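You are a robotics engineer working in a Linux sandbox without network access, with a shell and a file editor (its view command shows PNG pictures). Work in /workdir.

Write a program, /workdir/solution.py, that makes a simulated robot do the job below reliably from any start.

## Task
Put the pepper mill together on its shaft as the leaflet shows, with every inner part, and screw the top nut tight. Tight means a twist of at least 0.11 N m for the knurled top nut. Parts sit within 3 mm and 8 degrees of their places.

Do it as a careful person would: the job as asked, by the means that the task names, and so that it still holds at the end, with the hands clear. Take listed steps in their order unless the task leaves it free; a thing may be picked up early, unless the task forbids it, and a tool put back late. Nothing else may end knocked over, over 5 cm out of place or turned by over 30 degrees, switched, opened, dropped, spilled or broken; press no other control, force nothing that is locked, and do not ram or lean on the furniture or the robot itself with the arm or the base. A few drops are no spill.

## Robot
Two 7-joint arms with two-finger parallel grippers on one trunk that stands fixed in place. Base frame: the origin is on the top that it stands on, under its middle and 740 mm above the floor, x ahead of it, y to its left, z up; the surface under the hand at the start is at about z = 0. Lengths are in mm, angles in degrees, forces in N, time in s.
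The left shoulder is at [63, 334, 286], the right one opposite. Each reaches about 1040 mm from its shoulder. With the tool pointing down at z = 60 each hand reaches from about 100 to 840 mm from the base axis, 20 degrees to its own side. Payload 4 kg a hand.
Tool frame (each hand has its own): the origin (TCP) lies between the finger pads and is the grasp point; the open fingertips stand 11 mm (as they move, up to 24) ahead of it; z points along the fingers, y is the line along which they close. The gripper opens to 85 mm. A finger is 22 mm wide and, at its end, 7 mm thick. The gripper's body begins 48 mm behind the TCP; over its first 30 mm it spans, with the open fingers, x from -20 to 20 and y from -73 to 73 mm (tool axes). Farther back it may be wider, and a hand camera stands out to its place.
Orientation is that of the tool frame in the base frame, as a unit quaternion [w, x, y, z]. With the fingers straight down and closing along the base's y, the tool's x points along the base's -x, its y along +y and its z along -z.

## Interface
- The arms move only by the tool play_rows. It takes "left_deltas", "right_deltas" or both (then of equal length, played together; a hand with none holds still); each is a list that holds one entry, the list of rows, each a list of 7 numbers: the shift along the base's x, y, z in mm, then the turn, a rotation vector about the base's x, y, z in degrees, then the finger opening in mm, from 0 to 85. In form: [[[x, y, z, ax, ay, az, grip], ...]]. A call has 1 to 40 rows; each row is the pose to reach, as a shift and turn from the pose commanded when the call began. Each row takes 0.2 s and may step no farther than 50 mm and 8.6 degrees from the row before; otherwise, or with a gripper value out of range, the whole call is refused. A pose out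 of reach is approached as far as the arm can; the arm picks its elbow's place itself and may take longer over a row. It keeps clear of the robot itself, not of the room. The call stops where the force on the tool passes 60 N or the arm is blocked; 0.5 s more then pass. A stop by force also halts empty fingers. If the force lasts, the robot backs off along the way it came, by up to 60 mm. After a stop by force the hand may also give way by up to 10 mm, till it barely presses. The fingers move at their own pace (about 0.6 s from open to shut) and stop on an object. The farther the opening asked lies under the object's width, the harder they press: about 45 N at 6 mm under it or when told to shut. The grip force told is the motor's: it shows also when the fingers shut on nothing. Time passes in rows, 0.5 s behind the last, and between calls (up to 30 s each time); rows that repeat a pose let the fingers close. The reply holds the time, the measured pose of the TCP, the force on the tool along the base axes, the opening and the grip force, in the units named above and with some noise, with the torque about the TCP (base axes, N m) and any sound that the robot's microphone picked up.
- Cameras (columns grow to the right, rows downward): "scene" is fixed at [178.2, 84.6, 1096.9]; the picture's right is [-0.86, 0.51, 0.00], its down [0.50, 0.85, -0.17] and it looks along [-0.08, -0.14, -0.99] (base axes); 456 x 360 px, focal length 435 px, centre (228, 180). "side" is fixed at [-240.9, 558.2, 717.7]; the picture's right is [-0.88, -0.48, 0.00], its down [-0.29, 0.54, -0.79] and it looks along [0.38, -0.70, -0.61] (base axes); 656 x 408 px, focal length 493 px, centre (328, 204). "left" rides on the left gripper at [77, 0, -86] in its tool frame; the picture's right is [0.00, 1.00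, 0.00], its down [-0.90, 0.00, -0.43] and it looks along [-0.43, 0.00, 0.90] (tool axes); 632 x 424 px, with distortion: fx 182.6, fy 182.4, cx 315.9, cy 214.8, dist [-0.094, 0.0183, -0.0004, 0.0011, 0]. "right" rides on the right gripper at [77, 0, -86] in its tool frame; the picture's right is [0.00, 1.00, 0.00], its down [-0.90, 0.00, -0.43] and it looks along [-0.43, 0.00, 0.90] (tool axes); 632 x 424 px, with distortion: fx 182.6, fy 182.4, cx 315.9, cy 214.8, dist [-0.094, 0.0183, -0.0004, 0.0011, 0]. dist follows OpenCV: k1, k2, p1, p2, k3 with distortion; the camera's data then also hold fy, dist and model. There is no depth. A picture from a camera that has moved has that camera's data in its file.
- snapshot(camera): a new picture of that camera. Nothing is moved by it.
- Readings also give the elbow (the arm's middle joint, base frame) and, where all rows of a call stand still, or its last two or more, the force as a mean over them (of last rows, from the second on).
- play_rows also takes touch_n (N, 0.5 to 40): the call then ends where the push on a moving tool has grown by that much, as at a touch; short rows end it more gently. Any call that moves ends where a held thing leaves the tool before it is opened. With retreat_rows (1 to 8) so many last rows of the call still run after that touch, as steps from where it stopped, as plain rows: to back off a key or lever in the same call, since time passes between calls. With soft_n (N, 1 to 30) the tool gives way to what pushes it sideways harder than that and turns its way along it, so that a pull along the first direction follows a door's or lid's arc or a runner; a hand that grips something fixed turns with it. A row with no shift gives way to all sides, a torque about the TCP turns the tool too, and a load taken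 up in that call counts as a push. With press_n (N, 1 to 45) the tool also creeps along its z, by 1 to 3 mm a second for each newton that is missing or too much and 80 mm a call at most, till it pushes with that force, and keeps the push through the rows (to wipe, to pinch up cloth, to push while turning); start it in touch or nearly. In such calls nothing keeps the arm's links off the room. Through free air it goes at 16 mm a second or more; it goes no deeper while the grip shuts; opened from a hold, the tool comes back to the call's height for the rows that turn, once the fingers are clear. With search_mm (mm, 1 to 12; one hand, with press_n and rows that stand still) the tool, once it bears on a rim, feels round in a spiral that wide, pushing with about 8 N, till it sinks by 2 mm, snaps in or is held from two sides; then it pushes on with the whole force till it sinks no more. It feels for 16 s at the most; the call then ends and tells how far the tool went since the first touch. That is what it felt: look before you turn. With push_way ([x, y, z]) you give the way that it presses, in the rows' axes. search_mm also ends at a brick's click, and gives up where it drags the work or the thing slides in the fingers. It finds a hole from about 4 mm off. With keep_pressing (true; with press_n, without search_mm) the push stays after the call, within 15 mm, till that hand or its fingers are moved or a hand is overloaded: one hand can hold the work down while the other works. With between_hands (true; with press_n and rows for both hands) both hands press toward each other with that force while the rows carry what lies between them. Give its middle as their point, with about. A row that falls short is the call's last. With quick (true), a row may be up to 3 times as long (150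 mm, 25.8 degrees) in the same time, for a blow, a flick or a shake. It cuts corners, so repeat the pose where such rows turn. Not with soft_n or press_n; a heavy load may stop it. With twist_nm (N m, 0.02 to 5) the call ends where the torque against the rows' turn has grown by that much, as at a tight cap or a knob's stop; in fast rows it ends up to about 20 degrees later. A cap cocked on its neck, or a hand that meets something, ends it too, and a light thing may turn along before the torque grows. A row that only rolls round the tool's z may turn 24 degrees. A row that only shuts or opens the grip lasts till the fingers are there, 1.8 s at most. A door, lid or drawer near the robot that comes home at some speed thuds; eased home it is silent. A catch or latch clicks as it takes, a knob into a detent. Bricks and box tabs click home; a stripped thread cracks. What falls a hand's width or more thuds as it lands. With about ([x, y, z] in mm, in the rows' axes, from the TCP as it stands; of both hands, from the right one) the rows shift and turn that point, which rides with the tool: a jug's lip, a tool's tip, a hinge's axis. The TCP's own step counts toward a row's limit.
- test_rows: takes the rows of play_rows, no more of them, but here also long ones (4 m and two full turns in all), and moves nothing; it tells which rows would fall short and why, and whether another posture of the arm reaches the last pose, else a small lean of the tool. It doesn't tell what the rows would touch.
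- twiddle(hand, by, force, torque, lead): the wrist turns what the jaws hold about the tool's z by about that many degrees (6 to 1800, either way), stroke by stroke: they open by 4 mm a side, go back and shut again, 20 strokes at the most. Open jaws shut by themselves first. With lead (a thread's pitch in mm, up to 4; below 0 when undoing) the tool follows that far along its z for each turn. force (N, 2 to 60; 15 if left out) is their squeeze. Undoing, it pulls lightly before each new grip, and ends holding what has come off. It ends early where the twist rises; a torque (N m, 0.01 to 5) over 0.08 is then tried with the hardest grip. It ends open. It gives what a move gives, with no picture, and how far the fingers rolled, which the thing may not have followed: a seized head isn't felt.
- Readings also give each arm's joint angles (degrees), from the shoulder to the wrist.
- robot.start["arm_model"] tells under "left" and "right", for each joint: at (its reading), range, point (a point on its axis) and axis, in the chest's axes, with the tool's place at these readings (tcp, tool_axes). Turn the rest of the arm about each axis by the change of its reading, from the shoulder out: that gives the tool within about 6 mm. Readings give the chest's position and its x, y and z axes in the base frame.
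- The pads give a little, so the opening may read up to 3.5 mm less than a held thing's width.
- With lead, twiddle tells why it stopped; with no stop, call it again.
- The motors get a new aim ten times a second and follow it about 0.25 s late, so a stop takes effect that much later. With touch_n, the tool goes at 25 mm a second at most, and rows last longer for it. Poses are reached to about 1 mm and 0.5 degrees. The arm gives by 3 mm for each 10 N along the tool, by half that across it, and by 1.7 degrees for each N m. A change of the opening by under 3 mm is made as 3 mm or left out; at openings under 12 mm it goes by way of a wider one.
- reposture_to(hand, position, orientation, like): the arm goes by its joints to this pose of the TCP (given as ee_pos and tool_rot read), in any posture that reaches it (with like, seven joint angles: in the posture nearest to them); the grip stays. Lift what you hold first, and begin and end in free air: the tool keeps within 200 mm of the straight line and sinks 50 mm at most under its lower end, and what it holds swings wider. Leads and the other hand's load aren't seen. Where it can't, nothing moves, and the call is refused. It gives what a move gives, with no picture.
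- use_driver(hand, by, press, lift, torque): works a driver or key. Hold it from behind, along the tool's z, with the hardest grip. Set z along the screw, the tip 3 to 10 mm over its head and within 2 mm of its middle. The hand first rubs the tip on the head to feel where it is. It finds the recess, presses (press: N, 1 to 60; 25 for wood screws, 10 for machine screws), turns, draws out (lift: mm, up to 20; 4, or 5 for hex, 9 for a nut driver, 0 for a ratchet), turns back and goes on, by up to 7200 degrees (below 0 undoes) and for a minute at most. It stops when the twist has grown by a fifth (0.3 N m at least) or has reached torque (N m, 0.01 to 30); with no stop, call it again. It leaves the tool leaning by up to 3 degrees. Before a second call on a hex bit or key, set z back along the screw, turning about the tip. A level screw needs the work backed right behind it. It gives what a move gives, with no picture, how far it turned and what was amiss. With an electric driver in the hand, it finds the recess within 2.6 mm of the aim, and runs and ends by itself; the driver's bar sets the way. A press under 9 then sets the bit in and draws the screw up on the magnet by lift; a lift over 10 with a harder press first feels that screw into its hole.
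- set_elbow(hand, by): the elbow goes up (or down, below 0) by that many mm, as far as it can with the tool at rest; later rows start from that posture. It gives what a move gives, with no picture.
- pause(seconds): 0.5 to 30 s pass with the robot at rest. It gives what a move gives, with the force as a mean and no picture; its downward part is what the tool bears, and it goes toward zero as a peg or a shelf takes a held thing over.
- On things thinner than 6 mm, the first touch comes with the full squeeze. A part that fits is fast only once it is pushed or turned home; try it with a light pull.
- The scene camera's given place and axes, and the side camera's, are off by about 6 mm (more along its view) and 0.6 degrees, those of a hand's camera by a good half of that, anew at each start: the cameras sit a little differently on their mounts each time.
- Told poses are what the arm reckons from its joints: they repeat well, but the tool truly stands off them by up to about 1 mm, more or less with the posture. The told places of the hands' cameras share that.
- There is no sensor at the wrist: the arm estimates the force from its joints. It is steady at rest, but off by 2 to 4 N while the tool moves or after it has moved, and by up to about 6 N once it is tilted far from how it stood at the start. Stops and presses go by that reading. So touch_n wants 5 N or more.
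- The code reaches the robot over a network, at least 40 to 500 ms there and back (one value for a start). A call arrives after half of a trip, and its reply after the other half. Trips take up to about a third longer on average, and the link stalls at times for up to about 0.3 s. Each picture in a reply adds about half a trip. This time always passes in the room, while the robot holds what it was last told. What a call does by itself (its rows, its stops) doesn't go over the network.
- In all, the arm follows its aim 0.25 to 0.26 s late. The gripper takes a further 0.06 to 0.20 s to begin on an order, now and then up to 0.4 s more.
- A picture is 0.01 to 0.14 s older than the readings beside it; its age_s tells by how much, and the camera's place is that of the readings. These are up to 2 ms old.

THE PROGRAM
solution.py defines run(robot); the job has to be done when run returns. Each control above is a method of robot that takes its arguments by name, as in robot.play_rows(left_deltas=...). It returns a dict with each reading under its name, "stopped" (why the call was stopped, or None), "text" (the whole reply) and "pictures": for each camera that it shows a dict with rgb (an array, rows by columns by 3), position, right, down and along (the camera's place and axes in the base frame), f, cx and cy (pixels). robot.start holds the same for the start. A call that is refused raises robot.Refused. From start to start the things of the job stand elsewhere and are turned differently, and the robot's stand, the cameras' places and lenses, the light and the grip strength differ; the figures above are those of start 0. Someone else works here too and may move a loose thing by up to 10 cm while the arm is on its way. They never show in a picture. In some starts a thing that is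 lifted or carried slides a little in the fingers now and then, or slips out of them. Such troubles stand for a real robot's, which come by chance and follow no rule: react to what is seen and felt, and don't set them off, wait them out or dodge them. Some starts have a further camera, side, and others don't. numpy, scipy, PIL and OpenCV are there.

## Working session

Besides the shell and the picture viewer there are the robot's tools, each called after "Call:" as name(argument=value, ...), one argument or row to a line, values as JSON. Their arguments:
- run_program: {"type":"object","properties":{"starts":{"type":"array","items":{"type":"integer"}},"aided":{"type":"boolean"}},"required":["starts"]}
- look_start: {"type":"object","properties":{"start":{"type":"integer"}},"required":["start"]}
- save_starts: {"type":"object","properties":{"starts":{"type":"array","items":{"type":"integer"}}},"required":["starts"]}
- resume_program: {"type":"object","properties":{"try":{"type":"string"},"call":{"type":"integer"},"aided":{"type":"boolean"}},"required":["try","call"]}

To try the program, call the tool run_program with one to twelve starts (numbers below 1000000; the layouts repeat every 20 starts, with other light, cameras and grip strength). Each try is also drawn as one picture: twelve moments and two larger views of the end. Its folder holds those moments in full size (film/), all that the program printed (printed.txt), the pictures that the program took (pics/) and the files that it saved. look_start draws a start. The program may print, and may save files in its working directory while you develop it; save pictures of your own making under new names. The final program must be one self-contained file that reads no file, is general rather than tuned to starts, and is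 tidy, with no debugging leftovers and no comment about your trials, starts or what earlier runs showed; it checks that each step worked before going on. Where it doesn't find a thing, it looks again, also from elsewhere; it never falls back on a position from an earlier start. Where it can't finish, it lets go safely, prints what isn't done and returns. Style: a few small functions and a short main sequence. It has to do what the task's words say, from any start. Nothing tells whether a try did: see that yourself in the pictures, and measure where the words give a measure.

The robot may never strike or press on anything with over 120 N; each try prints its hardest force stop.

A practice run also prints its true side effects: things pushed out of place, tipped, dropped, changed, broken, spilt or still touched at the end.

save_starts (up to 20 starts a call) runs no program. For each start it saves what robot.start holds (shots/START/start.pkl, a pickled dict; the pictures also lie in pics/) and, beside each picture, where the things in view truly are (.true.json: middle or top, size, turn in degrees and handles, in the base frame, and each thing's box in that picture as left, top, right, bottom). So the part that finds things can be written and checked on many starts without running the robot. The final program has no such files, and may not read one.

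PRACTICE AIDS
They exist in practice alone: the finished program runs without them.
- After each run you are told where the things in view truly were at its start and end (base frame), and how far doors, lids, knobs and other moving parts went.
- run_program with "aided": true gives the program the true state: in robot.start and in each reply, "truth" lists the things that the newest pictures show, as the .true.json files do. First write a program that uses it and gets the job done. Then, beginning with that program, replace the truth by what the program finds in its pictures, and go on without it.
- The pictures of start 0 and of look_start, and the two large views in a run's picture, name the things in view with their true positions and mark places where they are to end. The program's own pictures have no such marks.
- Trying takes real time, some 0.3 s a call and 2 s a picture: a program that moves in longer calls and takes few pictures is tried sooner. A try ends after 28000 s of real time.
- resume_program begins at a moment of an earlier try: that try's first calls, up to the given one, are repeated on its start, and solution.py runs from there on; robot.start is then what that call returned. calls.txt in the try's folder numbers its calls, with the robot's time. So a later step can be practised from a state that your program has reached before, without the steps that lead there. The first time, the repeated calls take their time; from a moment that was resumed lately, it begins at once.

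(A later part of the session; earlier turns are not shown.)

Call:
run_program(
  starts=[1,9,16,14],
  aided=true,
)

```text
start 1: the program ran to its end; ended at 144 s after 51 calls; force stops 0; side effects: none; picture: runs/019_start1/film.png
truly, at the start (base frame, mm): pepper mill foot middle [136.0, -156.0, 80.0], turned -70.0 degrees; grinding cone middle [40.0, 152.0, 8.0], turned -141.0 degrees; grinding ring middle [155.0, 21.0, 9.0], turned 18.0 degrees; mill spring middle [238.0, 249.0, 9.0], turned 76.0 degrees; mill body middle [118.0, -48.0, 46.0], turned -168.0 degrees; maple collar middle [241.0, -102.0, 5.0], turned -126.0 degrees; guide bush middle [136.0, -253.0, 9.0], turned 28.0 degrees; drive disc middle [317.0, 220.0, 5.0], turned 111.0 degrees; mill head middle [225.0, 60.0, 20.0], turned -101.0 degrees; brass collet middle [126.0, 102.0, 4.0], turned 82.0 degrees; knurled top nut middle [254.0, -229.0, 9.0], turned 105.0 degrees; leaflet middle [485.0, 58.0, 133.0], turned -88.0 degrees; blackwood handle middle [300.0, -690.0, 40.0], turned 90.0 degrees
truly, at the end (base frame, mm): pepper mill foot middle [136.0, -156.0, 80.0], turned -70.0 degrees; grinding cone middle [40.0, 152.0, 8.0], turned -141.0 degrees; grinding ring middle [155.0, 21.0, 9.0], turned 18.0 degrees; mill spring middle [238.0, 249.0, 9.0], turned 76.0 degrees; mill body middle [118.0, -48.0, 46.0], turned -168.0 degrees; maple collar middle [241.0, -102.0, 5.0], turned -126.0 degrees; guide bush middle [136.0, -253.0, 9.0], turned 28.0 degrees; drive disc middle [317.0, 220.0, 5.0], turned 111.0 degrees; mill head middle [225.0, 60.0, 20.0], turned -101.0 degrees; brass collet middle [126.0, 102.0, 4.0], turned 82.0 degrees; knurled top nut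 middle [254.0, -229.0, 9.0], turned 105.0 degrees; leaflet middle [485.0, 58.0, 133.0], turned -88.0 degrees; walnut spindle middle [260.0, 605.0, 57.0], turned 90.0 degrees; walnut spindle middle [260.0, 655.0, 57.0], turned 90.0 degrees; walnut spindle middle [260.0, 555.0, 57.0], turned 90.0 degrees; walnut spindle middle [260.0, 705.0, 57.0], turned 90.0 degrees

start 9: the program ran to its end; ended at 178 s after 64 calls; force stops 0; side effects: none; picture: runs/019_start9/film.png
truly, at the start (base frame, mm): pepper mill foot middle [104.0, -8.0, 80.0], turned 133.0 degrees; grinding cone middle [285.0, 57.0, 8.0], turned -68.0 degrees; grinding ring middle [0.0, 130.0, 9.0], turned -124.0 degrees; mill spring middle [228.0, 54.0, 9.0], turned -19.0 degrees; mill body middle [235.0, -57.0, 46.0], turned 36.0 degrees; maple collar middle [309.0, 254.0, 5.0], turned -36.0 degrees; guide bush middle [256.0, -175.0, 9.0], turned -2.0 degrees; drive disc middle [210.0, 434.0, 5.0], turned 146.0 degrees; mill head middle [201.0, 309.0, 20.0], turned -132.0 degrees; brass collet middle [37.0, -174.0, 4.0], turned 179.0 degrees; knurled top nut middle [81.0, -163.0, 9.0], turned 101.0 degrees; leaflet middle [497.0, 45.0, 133.0], turned -90.0 degrees
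truly, at the end (base frame, mm): pepper mill foot middle [104.0, -8.0, 80.0], turned 133.0 degrees; grinding cone middle [285.0, 57.0, 8.0], turned -68.0 degrees; grinding ring middle [0.0, 130.0, 9.0], turned -124.0 degrees; mill spring middle [228.0, 54.0, 9.0], turned -19.0 degrees; mill body middle [235.0, -57.0, 46.0], turned 36.0 degrees; maple collar middle [309.0, 254.0, 5.0], turned -36.0 degrees; guide bush middle [256.0, -175.0, 9.0], turned -2.0 degrees; drive disc middle [210.0, 434.0, 5.0], turned 146.0 degrees; mill head middle [201.0, 309.0, 20.0], turned -132.0 degrees; brass collet middle [37.0, -174.0, 4.0], turned 179.0 degrees; knurled top nut middle [81.0, -163.0, 9.0], turned 101.0 degrees; padauk handle middle [210.0, -690.0, 40.0], turned 90.0 degrees; boxwood handle middle [210.0, -780.0, 40.0], turned 90.0 degrees; blackwood handle middle [300.0, -690.0, 40.0], turned 90.0 degrees

start 16: the program ran to its end; ended at 151 s after 52 calls; force stops 0; side effects: none; picture: runs/019_start16/film.png
truly, at the start (base frame, mm): pepper mill foot middle [163.0, 3.0, 80.0], turned -48.0 degrees; grinding cone middle [-76.0, 37.0, 8.0], turned -169.0 degrees; grinding ring middle [-6.0, 247.0, 9.0], turned 30.0 degrees; mill body middle [236.0, 259.0, 46.0], turned 34.0 degrees; maple collar middle [109.0, -166.0, 5.0], turned -134.0 degrees; guide bush middle [172.0, 158.0, 9.0], turned -108.0 degrees; drive disc middle [-58.0, 97.0, 5.0], turned -92.0 degrees; mill head middle [24.0, 90.0, 20.0], turned -171.0 degrees; brass collet middle [214.0, 352.0, 4.0], turned -155.0 degrees; knurled top nut middle [163.0, 328.0, 9.0], turned 13.0 degrees
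truly, at the end (base frame, mm): pepper mill foot middle [163.0, 3.0, 80.0], turned -48.0 degrees; grinding cone middle [-76.0, 37.0, 8.0], turned -169.0 degrees; grinding ring middle [-6.0, 247.0, 9.0], turned 30.0 degrees; mill spring middle [20.0, 158.0, 9.0], turned 150.0 degrees; mill body middle [236.0, 259.0, 46.0], turned 34.0 degrees; maple collar middle [109.0, -166.0, 5.0], turned -134.0 degrees; guide bush middle [172.0, 158.0, 9.0], turned -108.0 degrees; drive disc middle [-58.0, 97.0, 5.0], turned -92.0 degrees; mill head middle [24.0, 90.0, 20.0], turned -171.0 degrees; brass collet middle [214.0, 352.0, 4.0], turned -155.0 degrees; knurled top nut middle [163.0, 328.0, 9.0], turned 13.0 degrees; leaflet middle [-250.0, 89.0, 133.0], turned 84.0 degrees; walnut spindle middle [-10.0, -555.0, 57.0], turned -90.0 degrees; walnut spindle middle [-10.0, -505.0, 57.0], turned -90.0 degrees; basket dish middle [60.0, -715.0, 9.0], turned 90.0 degrees; walnut spindle middle [-10.0, -455.0, 57.0], turned -90.0 degrees

start 14: the program ran to its end; ended at 110 s after 42 calls; force stops 0; side effects: none; picture: runs/019_start14/film.png
truly, at the start (base frame, mm): pepper mill foot middle [95.0, -160.0, 80.0], turned -22.0 degrees; grinding cone middle [315.0, 284.0, 8.0], turned -170.0 degrees; grinding ring middle [220.0, 198.0, 9.0], turned -136.0 degrees; mill spring middle [72.0, -16.0, 9.0], turned 39.0 degrees; mill body middle [387.0, -278.0, 46.0], turned 158.0 degrees; maple collar middle [241.0, 314.0, 5.0], turned -112.0 degrees; guide bush middle [209.0, -253.0, 9.0], turned -23.0 degrees; drive disc middle [189.0, -10.0, 5.0], turned -171.0 degrees; mill head middle [271.0, -59.0, 20.0], turned 106.0 degrees; brass collet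 middle [308.0, -140.0, 4.0], turned -83.0 degrees; knurled top nut middle [241.0, -136.0, 9.0], turned 11.0 degrees; leaflet middle [508.0, 65.0, 133.0], turned -98.0 degrees; blackwood handle middle [300.0, -690.0, 40.0], turned 90.0 degrees; purpleheart handle middle [300.0, -780.0, 40.0], turned 90.0 degrees; padauk handle middle [210.0, -690.0, 40.0], turned 90.0 degrees; boxwood handle middle [210.0, -780.0, 40.0], turned 90.0 degrees
truly, at the end (base frame, mm): pepper mill foot middle [95.0, -160.0, 80.0], turned -22.0 degrees; grinding cone middle [315.0, 284.0, 8.0], turned -170.0 degrees; grinding ring middle [220.0, 198.0, 9.0], turned -136.0 degrees; mill spring middle [72.0, -16.0, 9.0], turned 39.0 degrees; mill body middle [387.0, -278.0, 46.0], turned 158.0 degrees; maple collar middle [241.0, 314.0, 5.0], turned -112.0 degrees; guide bush middle [209.0, -253.0, 9.0], turned -23.0 degrees; drive disc middle [189.0, -10.0, 5.0], turned -171.0 degrees; mill head middle [271.0, -59.0, 20.0], turned 106.0 degrees; brass collet middle [308.0, -140.0, 4.0], turned -83.0 degrees; knurled top nut middle [241.0, -136.0, 9.0], turned 11.0 degrees; padauk handle middle [210.0, -690.0, 40.0], turned 90.0 degrees; blackwood handle middle [300.0, -690.0, 40.0], turned 90.0 degrees; boxwood handle middle [210.0, -780.0, 40.0], turned 90.0 degrees; walnut spindle middle [260.0, 605.0, 57.0], turned 90.0 degrees; walnut spindle middle [260.0, 655.0, 57.0], turned 90.0 degrees
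```

```bash
cd /workdir; ls; wc -l src/*
```

```text
build_exp.sh
bx.sh
c1.py
c2.py
cal0.py
dv.py
e3.py
e4.py
e5.py
e6.py
exp1.py
exp2.py
kin0.py
lib0.py
mock.py
mont.py
old
pics
runs
shots
solution.py
src
start0
t.py
tr.py
v
vis.py
x1.py
x2.py
x3.py
x4.py
x_dev.py
x_truth.py
   32 src/a_head.py
   92 src/b_parts.py
  296 src/c_motion.py
   80 src/d_cell.py
  198 src/e_eyes.py
  122 src/f_plans.py
  192 src/g_finding.py
 1012 total
```

```bash
cd /workdir; cat src/a_head.py src/b_parts.py src/c_motion.py
```

```text
"""Puts the pepper mill together on its shaft and screws the top nut tight.

Lengths are in mm and angles in degrees, in the robot's base frame.
"""
from collections import namedtuple
from functools import lru_cache
from itertools import product

import cv2
import numpy as np
from scipy.optimize import least_squares, linear_sum_assignment
from scipy.spatial.transform import Rotation

UP = np.array([0.0, 0.0, 1.0])
FLAT = np.array([1.0, 1.0, 0.0])
YAWS = np.arange(0.0, 360.0, 15.0)
CAMERA = np.array([77.0, 0.0, -86.0])
TRAVEL_Z = 215.0
SHAFT_TOP = 159.0
SQUARE_TOP = 138.0
LOWEST_OVER_SHAFT = 114.0
STROKE = 150
EASY = 35.0
FAIR, GOOD, SURE = 0.3, 1.0, 1.7
GRID_STEP = 3.0
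GRID = np.stack(np.meshgrid(np.arange(-450, 600, GRID_STEP), np.arange(-540, 541, GRID_STEP), 0.0, indexing="ij"), -1)[:, :, 0]


class Trouble(Exception):
    """A step did not work."""


# ---------------------------------------------------------------- the parts

# Warmth, greenness and brightness of each finish, as logarithms against the table's: facing sideways, then up.
WALNUT, MAPLE, NYLON, BLACK, BRASS, STEEL, IRON, WIRE, HOLE = range(9)
FINISHES = np.float32([
    [[0.72, -0.08, -0.80], [0.78, -0.07, -0.32]],
    [[0.64, 0.01, 0.00], [0.71, 0.02, 0.50]],
    [[0.42, -0.03, 0.15], [0.48, -0.03, 0.65]],
    [[0.15, -0.02, -0.70], [0.39, -0.04, -0.42]],
    [[0.95, 0.13, -0.35], [1.08, 0.13, 0.22]],
    [[0.16, -0.01, -0.25], [0.45, -0.03, 0.35]],
    [[0.18, -0.03, -0.42], [0.39, -0.04, 0.10]],
    [[0.33, -0.02, 0.00], [0.35, -0.02, 0.10]],
    [[0.40, -0.03, -0.45], [0.40, -0.03, -0.45]]])
SPREAD = np.float32([0.13, 0.04, 0.3])


class Place(namedtuple("Place", "origin turn")):
    """A frame: the middle of a part's bottom with z along its axis, or a tool's."""

    def __matmul__(self, inner):
        return Place(self.at(inner.origin), self.turn * inner.turn)

    def at(self, points):
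        return self.origin + self.turn.apply(points)

    def inverse(self):
        return Place(-self.turn.inv().apply(self.origin), self.turn.inv())

    def shifted(self, shift):
        return Place(self.origin + shift, self.turn)

    @property
    def tilt(self):
        return np.degrees(np.arccos(np.clip(self.turn.apply(UP)[2], -1, 1)))


class Part:
    """A turned part.

    Its seat is the height of its bottom in the mill, and its band (width, from, to) is where it is gripped.
    The corners of its outline are (radius, height), with a third number where the finish changes.
    It can lie at the given tilts; press is the finger opening and the force with which it is pushed home.
    """

    def __init__(self, name, seat, band, outline, lying=(90,), square=False, press=None):
        self.name, self.seat, self.band, self.lying, self.square, self.press = name, seat, band, lying, square, press
        self.corners = np.array([corner[:2] for corner in outline], float)
        self.sides = np.roll(self.corners, -1, 0) - self.corners
        self.finishes = np.array([[c[2] for c in outline[:k + 1] if len(c) > 2][-1] for k in range(len(outline))])
        self.width, (self.radius, self.height) = band[0], self.corners.max(0)
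        self.cylinders = [(self.radius, 0.0, self.height)] if seat else [(self.radius, 0.0, 18.0), (4.0, 18.0, self.height)]
        self.spheres = np.array([(k * (r - 3) * np.cos(a), k * (r - 3) * np.sin(a), z, 3.0) for r, low, high in self.cylinders
                                 for z in np.linspace(low + 3.5, high - 3, int((high - low) / 35) + 2)
                                 for k, a in [(0, 0)] + [(1, a) for a in np.linspace(0, 2 * np.pi, int(r / 2.5), False)]])

    def resting(self, xy, tilt=0.0, heading=0.0):
        """The place of the part on the table with its middle over xy and its top tilted toward heading."""
        turn = Rotation.from_euler("ZY", [heading, tilt], degrees=True)
        height = (self.corners @ [abs(np.sin(np.radians(tilt))), -np.cos(np.radians(tilt))]).max()
        return Place(np.r_[xy[:2], height] - turn.apply(UP) * FLAT * self.height / 2, turn)

    def middle(self, place):
        return place.at(self.height / 2 * UP)


FOOT, CONE, RING, SPRING, BODY, COLLAR, BUSH, DISC, HEAD, COLLET, NUT = PARTS = [
    Part("foot", 0, (6, 112, 134), lying=(100,), outline=[
        (0, 0, WALNUT), (27, 0), (27, 14), (25.5, 18), (17.5, 18), (17.5, 10, STEEL), (3.4, 10), (3.4, 138), (2.8, 159), (0, 159)]),
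    Part("grinding cone", 10, (22, 1.5, 7), lying=(98,), square=True, outline=[
        (4, 0, IRON), (11, 0), (10, 8), (8, 16), (4, 16, HOLE)]),
    Part("grinding ring", 10, (33, 7, 18), outline=[
        (12.5, 0, STEEL), (16.5, 0), (16.5, 18), (12, 18, HOLE)]),
    Part("spring", 26, (13, 7, 18), outline=[
        (4.5, 0, WIRE), (6.5, 0), (6.5, 18), (4.5, 18, HOLE)]),
    Part("body", 18, (33, 79, 92), lying=(92,), press=(22, 15), outline=[
        (17, 0, WALNUT), (26, 0), (26, 10), (20, 50), (24, 76), (16.5, 76), (16.5, 92), (13, 92), (13, 20), (17, 20)]),
    Part("collar", 94, (51, 1.5, 10), press=(39, 15), outline=[
        (17, 0, MAPLE), (25.5, 0), (25.5, 10), (17, 10)]),
    Part("guide bush", 101.5, (32, 10, 17), lying=(68, 90), press=(14, 45), outline=[
        (5, 0, NYLON), (12.5, 0), (12.5, 8.5), (16, 8.5), (16, 17), (4.5, 17, HOLE)]),
    Part("drive disc", 118, (30, 1.5, 9), square=True, press=(14, 15), outline=[
        (4, 0, BLACK), (15, 0), (15, 9), (4, 9, HOLE)]),
    Part("head", 104, (52, 10, 24), lying=(82, 130), press=(14, 15), outline=[
        (17.5, 0, WALNUT), (23, 0), (23, 6), (26, 19), (22, 32), (12, 39), (4.5, 40), (4.5, 26), (17.5, 26)]),
    Part("collet", 144, (21, 1.5, 8), press=(12, 15), outline=[
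        (4, 0, BRASS), (10.5, 0), (10.5, 4), (9.2, 8), (3.5, 8)]),
    Part("top nut", 152, (21, 2, 10), outline=[
        (3, 0, STEEL), (10.5, 0), (10.5, 13), (6.5, 17), (0, 18), (0, 12, HOLE), (3, 12)]),
]


# ---------------------------------------------------------------- geometry and clearance

POST = [(0, 0, 52, 0, 38), (0, 0, 36, 0, 80), (0, 0, 16, 0, 800), (-75, 0, 32, 78, 118),
        (-35, 0, 30, 78, 100), (30, 0, 29, 78, 100), (60, 13, 18, 78, 100), (60, -13, 18, 78, 100)]


def attitude(yaw, lean=0.0):
    """The tool pointing down, turned by yaw; with a lean above 0 its camera is on the upper side."""
    angles = np.stack(np.broadcast_arrays(yaw, np.add(lean, 180.0)), axis=-1)
    return Rotation.from_euler("ZY", angles, degrees=True)


def fingertip(opening):
    """How far the fingertips stand ahead of the TCP."""
    return 24.0 - 0.9 * (57.0 - np.sqrt(57.0 ** 2 - (opening / 2 - 4.7) ** 2))


def hand_spheres(opening):
    """Spheres (x, y, z, radius; tool frame) that cover the gripper, its cameras and the wrist."""
    y, tip = opening / 2, fingertip(opening)
    half = [(x, y + 3.5, tip - back, 3.5) for x in (-7.5, 0, 7.5) for back in (3.5, 12)]
    half += [(x, *rest) for x in (-6, 6) for rest in (
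        (y + 6, tip - 24, 6), (y + 15, tip - 42, 13), (0.6 * y + 30, tip - 62, 13), (0.3 * y + 47, tip - 86, 13))]
    half += [(0, 20, -68, 20), (56, 24, -155, 27), (-44, 6, -94, 17), (80, 4, -95, 22)]
    axis = [(0, 0, z, r) for z, r in ((-112, 40), (-150, 42), (-190, 46), (-230, 48), (-270, 48))]
    return np.array(half + [(x, -y, z, r) for x, y, z, r in half] + axis)


def cylinder_gaps(points, cylinders):
    """Distances from points to the nearest of some upright cylinders (x, y, radius, bottom, top)."""
    x, y, radius, bottom, top = np.array(cylinders, np.float32).T
    p = points[..., None].astype(np.float32)
    out = np.hypot(p[..., 0, :] - x, p[..., 1, :] - y) - radius
    up = np.maximum(bottom - p[..., 2, :], p[..., 2, :] - top)
    return (np.hypot(np.maximum(out, 0), np.maximum(up, 0)) + np.minimum(np.maximum(out, up), 0)).min(-1)


def spheres_over(cylinders):
    """Spheres (x, y, z, radius) that cover upright cylinders."""
    return np.array([(x, y, z, 1.1 * r + 1) for x, y, r, low, high in cylinders
                     for z in np.linspace(low, high, 2 * int((high - low) / r / 0.8) + 3)[1::2]]).reshape(-1, 4)


def room_gaps(points, leaflet):
    """Distances from points to the leaflet (the place of its front edge), the wall behind it and the neighbours' work."""
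    x, y, z = np.moveaxis(points, -1, 0)
    neighbours = np.maximum(485 - np.abs(y), z - np.where(np.abs(y) > 560, 280, 115))
    if leaflet is None:
        return np.min([neighbours, z - 270, 510 - x], axis=0)
    back, side, _ = np.moveaxis((points - leaflet.origin) @ leaflet.turn.as_matrix(), -1, 0)
    wedge = np.max([0.5 * z - 0.866 * back, np.abs(side) - 210, z - 270], axis=0) - 8
    wall = abs(leaflet.origin[0]) + 210 - np.sign(leaflet.origin[0]) * x
    return np.min([neighbours, wedge, wall], axis=0)


class Chain:
    """An arm's kinematics, for many postures at once."""

    def __init__(self, model, chest):
        self.at, self.range = np.array(model["at"]), np.array(model["range"])
        self.axis = np.array(model["axis"]) / np.linalg.norm(model["axis"], axis=1)[:, None]
        self.point, self.tcp = np.add(model["point"], chest), np.add(model["tcp"], chest)
        self.tool = Rotation.from_matrix(np.transpose(model["tool_axes"])).as_matrix()
        self.base = (*self.point[0, :2], 48, 0, 335)

    def forward(self, q):
        """TCPs, tool axes, joint points and joint axes of the postures q."""
        turn, shift, points, axes = np.tile(np.eye(3), (len(q), 1, 1)), 0.0, [], []
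        for i in range(7):
            points.append(turn @ self.point[i] + shift)
            axes.append(turn @ self.axis[i])
            turn = turn @ Rotation.from_rotvec(np.outer(q[:, i] - self.at[i], self.axis[i]), degrees=True).as_matrix()
            shift = points[-1] - turn @ self.point[i]
        return turn @ self.tcp + shift, turn @ self.tool, np.stack(points, 1), np.stack(axes, 1)

    def solve(self, tcp, axes, q=None):
        """Postures with the elbow up (or near q) for these poses, and which of them get there."""
        fresh = q is None
        if fresh:
            x, y, _ = (tcp - 309 * axes[:, :, 2] - self.point[0]).T
            q = np.tile([0.0, 25, 0, 110, 0, 45, 0], (len(axes), 1))
            q[:, 0] = np.degrees(np.arctan2(y, x)) * self.axis[0, 2]
        for _ in range(30 if fresh else 8):
            at, tool, points, joints = self.forward(q)
            miss = np.c_[(tcp - at) / 200, Rotation.from_matrix(axes @ tool.transpose(0, 2, 1)).as_rotvec()]
            jacobian = np.concatenate([np.cross(joints, at[:, None] - points) / 200, joints], 2)
            weighted = jacobian * np.array([1, 1, 0.05, 1, 1, 1, 3])[:, None]
            square = weighted.transpose(0, 2, 1) @ jacobian + 1e-3 * np.eye(6)
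            step = np.degrees(weighted @ np.linalg.solve(square, miss[..., None]))[..., 0]
            q = q + step / np.maximum(1, np.abs(step).max(1) / 25)[:, None]
            q[:, 6] = (q[:, 6] + 180) % 360 - 180
            flip = fresh & (np.abs(q[:, 4]) > 50) & (np.abs(q[:, 4]) + np.abs(q[:, 6]) > 190)
            q[flip, 4:] = q[flip, 4:] * [1, -1, 1] - np.sign(q[flip, 4:]) * [180, 0, 180]
            q[:, :6] = np.clip(q[:, :6], self.range[:6, 0] + 3, self.range[:6, 1] - 3)
        return q, (np.linalg.norm(miss, axis=1) < 0.005) & (np.abs(q[:, 6]) < 160)

    def spheres(self, q, hand):
        """Centres and radii of spheres that cover the hand, the forearm and the upper arm."""
        tcp, tool, points, _ = self.forward(q)
        links = [points[:, a] + k * (points[:, b] - points[:, a])
                 for a, b, ks in ((5, 3, np.arange(0, 1, 0.2)), (3, 1, np.arange(0, 0.9, 0.12))) for k in ks]
        centres = np.concatenate([tcp[:, None] + hand[:, :3] @ tool.transpose(0, 2, 1), np.stack(links, 1)], 1)
        return centres, np.r_[hand[:, 3], np.full(len(links), 52.0)]


# ---------------------------------------------------------------- an arm

# A way is a path of the TCP at one turn, with the postures at its ends. A load is a part, its place in the tool's
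# frame, and the way on which it is to be set down (None if it is to go on the shaft).
Way = namedtuple("Way", "score arm first last path turn")
Load = namedtuple("Load", "part place way", defaults=[None])


def shape_of(opening, load=None):
    """Spheres that cover a hand and what it holds."""
    if load is None:
        return hand_spheres(opening)
    return np.vstack([hand_spheres(opening), np.c_[load.place.at(load.part.spheres[:, :3]), load.part.spheres[:, 3]]])


class Arm:
    """One arm with its gripper and camera."""

    def __init__(self, cell, name):
        self.cell, self.name, self.side = cell, name, 1 if name == "left" else -1
        self.chain = Chain(cell.state["arm_model"][name], cell.state["chest position"])
        self.rest = self.chain.solve(np.array([[110.0, 630 * self.side, 420]]), attitude([90 * self.side]).as_matrix())[0][0]
        self.opening, self.load, self.mount = 85.0, None, np.zeros(6)
        self.waiting, self.parked, self.came = self.rest, False, None

    def read(self, what):
        return np.array(self.cell.state[f"{self.name}_{what}"], float)

    @property
    def tcp(self):
        return self.read("ee_pos")

    @property
    def turn(self):
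        return Rotation.from_quat(np.roll(self.read("tool_rot"), -1))

    @property
    def tool(self):
        return Place(self.tcp, self.turn)

    @property
    def held(self):
        """The place of the load."""
        return self.tool @ self.load.place

    @property
    def other(self):
        return self.cell.arms[self is self.cell.arms[0]]

    def cylinders(self, q):
        """Upright cylinders that cover the arm in a posture."""
        centres, radii = self.chain.spheres(q[None], hand_spheres(self.opening))
        return [self.chain.base] + [(x, y, 0.9 * r, z - 0.7 * r, z + 0.7 * r) for (x, y, z), r in zip(centres[0], radii) if r > 12]

    def clearance(self, q, shape, obstacles):
        """The least gap, for each posture, between the arm and all around it."""
        centres, radii = self.chain.spheres(q, shape)
        table = centres[..., 2] + np.where(centres[..., 2] > radii, 12, 0)
        gaps = np.min([cylinder_gaps(centres, obstacles), room_gaps(centres, self.cell.leaflet), table], axis=0)
        own = cylinder_gaps(centres[:, :len(shape)], [self.chain.base])
        return np.minimum((gaps - radii).min(1), (own - shape[:, 3]).min(1))

    def ways(self, paths, turns, shape, skip=(), cost=0.0):
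        """Those tool paths (candidates, waypoints, 3) that the arm can follow at their turns, the best first."""
        obstacles = self.cell.obstacles(skip) + self.other.cylinders(self.other.waiting)
        alive, axes, gap = np.arange(len(paths)), turns.as_matrix(), np.full(len(paths), np.inf)
        first = q = None
        for k in range(paths.shape[1]):
            before = q
            q, reached = self.chain.solve(paths[alive, k], axes[alive], q)
            gap[alive] = np.minimum(gap[alive], self.clearance(q, shape, obstacles))
            keep = reached & (gap[alive] > 0) & (before is None or np.abs(q - before).max(1) < 45)
            alive, first, q = alive[keep], (q if first is None else first)[keep], q[keep]
            if not len(alive):
                return []
        strain = np.maximum(np.abs(q[:, [3, 5, 6]]) - [135, 100, 130], 0).sum(1) + np.maximum(30 - q[:, 3], 0)
        effort = 0.01 * np.abs(first - self.read("joint angles")).max(1) + 2 * self.parked
        score = (cost + 150 / (gap + 1))[alive] + 0.3 * strain + effort
        return [Way(score[i], self, first[i], q[i], paths[alive[i]], turns[int(alive[i])]) for i in np.argsort(score)]

    def play(self, poses, **options):
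        """Follows the poses (TCP, turn, opening); returns why the arm was stopped, or None."""
        for first in range(0, len(poses), 40):
            rows = [[*map(float, tcp - self.tcp), *map(float, (turn * self.turn.inv()).as_rotvec(degrees=True)), float(opening)]
                    for tcp, turn, opening in poses[first:first + 40]]
            self.opening = rows[-1][6]
            stopped = self.cell.call("play_rows", **{f"{self.name}_deltas": [rows]}, **options)
            if stopped:
                return stopped

    def reach(self, points=None, turn=None, opening=None, step=30.0, spin=7.0, hold=1, **options):
        """Goes in straight lines through points, turning on the first; returns why it was stopped, or None."""
        points = np.vstack([self.tcp, self.tcp if points is None else points])
        swing = np.zeros(3) if turn is None else (turn * self.turn.inv()).as_rotvec()
        counts = np.linalg.norm(np.diff(points, axis=0), axis=1) // step + 1
        counts[0] = max(counts[0], np.degrees(np.linalg.norm(swing)) // spin + 1)
        tcps = [tcp for a, b, count in zip(points, points[1:], counts) for tcp in np.linspace(a, b, int(count) + 1)[1:]]
        return self.play([(tcp, Rotation.from_rotvec(min(k / counts[0], 1) * swing) * self.turn, self.opening if opening is None else opening)
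                          for k, tcp in enumerate(tcps + hold * tcps[-1:], 1)], **options)

    def move(self, *pose, **options):
        """Like reach, where nothing should be in the way."""
        stopped = self.reach(*pose, **options)
        if stopped:
            raise Trouble(stopped)

    def settle(self, tcp, turn):
        """Moves to a pose nearby and trims what is left of the error."""
        for _ in range(4):
            self.move(tcp, turn, step=15.0, hold=2)
            if np.linalg.norm(self.tcp - tcp) < 0.4:
                return

    def route(self, goal, shape):
        """Postures that lead clear of everything from the present one to goal."""
        ends = np.array([self.read("joint angles"), goal])
        obstacles = self.cell.obstacles() + self.other.cylinders(self.other.read("joint angles"))
        slack, floor = self.clearance(ends, shape, obstacles) - 2, self.chain.forward(ends)[0][:, 2].min() - 15

        def free(a, b):
            path = np.linspace(a, b, int(np.abs(b - a).max() / 2.5) + 2)
            need = np.minimum(20, (slack + 0.5 * np.abs(path[:, None] - ends).max(2)).min(1))
            return self.chain.forward(path)[0][:, 2].min() > floor and (self.clearance(path, shape, obstacles) >= need).all()

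        if free(*ends):
            return ends
        random = np.random.default_rng(0)
        for spread in (0.3, 0.6, 1.0, 1.5):
            vias = ends[0] + random.uniform(-0.2, 1.2, (60, 1)).clip(0, 1) * (goal - ends[0])
            vias += spread * random.normal(size=(60, 7)) * [40, 20, 8, 25, 15, 25, 40]
            vias = np.clip(vias, self.chain.range[:, 0] + 5, self.chain.range[:, 1] - 5)
            vias = vias[self.clearance(vias, shape, obstacles) > 25]
            routes = [np.array([ends[0], a, b, goal]) for a, b in product(
                [via for via in vias if free(ends[0], via)], [via for via in vias if free(via, goal)])]
            for route in sorted(routes, key=lambda route: np.linalg.norm(np.diff(route, axis=0), axis=1).sum())[:40]:
                if free(*route[1:3]):
                    return route
        raise Trouble(f"no free way for the {self.name} arm")

    def travel(self, goal, opening=None):
        """Takes the arm to the posture goal."""
        opening = self.opening if opening is None else opening
        route = self.route(goal, shape_of(max(opening, self.opening), self.load))
        tcps, tools, _, _ = self.chain.forward(np.vstack([np.linspace(a, b, 300) for a, b in zip(route, route[1:])]))
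        turns = Rotation.from_matrix(tools)
        effort = np.cumsum(np.r_[0, np.maximum(np.linalg.norm(np.diff(tcps, axis=0), axis=1) / 36,
                                               (turns[1:] * turns[:-1].inv()).magnitude() / np.radians(6.5))])
        picks = np.searchsorted(effort, np.linspace(0, effort[-1], int(effort[-1]) + 2)[1:] - 1e-9)
        self.parked = False
        stopped = self.play([(tcps[i], turns[int(i)], opening) for i in [*picks, picks[-1], picks[-1]]])
        if stopped:
            raise Trouble(stopped)
        if np.abs(self.read("joint angles") - goal)[[1, 3, 4, 5, 6]].max() > 15 or np.linalg.norm(self.tcp - tcps[-1]) > 8:
            self.cell.call("reposture_to", hand=self.name, position=tcps[-1].tolist(),
                           orientation=np.roll(turns[-1].as_quat(), 1).tolist(), like=goal.tolist())

    def park(self):
        """Takes the arm out to its own side."""
        if not self.parked:
            self.withdraw()
            self.travel(self.rest)
            self.parked = True

    def go(self, way, opening):
        """Takes the arm to the beginning of a way, with the other one parked; empty fingers open to opening."""
        self.withdraw()
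        self.other.park()
        self.travel(way.first, None if self.load else opening)
        self.came = way.path, opening

    def let_go(self):
        """Opens the fingers as far as there is room for on the way by which they came."""
        self.load = None
        self.move(opening=self.came[1], hold=3)

    def withdraw(self):
        """Goes back up the way by which the hand came."""
        if self.came:
            path, opening = self.came
            if not self.load and self.opening < opening:
                self.let_go()
            above = path[path[:, 2] > self.tcp[2] + 3][::-1]
            if len(above):
                aside = self.tcp - [np.interp(self.tcp[2], path[::-1, 2], column[::-1]) for column in path.T]
                self.move(above + aside * FLAT)
            self.came = None

    def look(self):
        return self.cell.look(self.name, self.mount)
```

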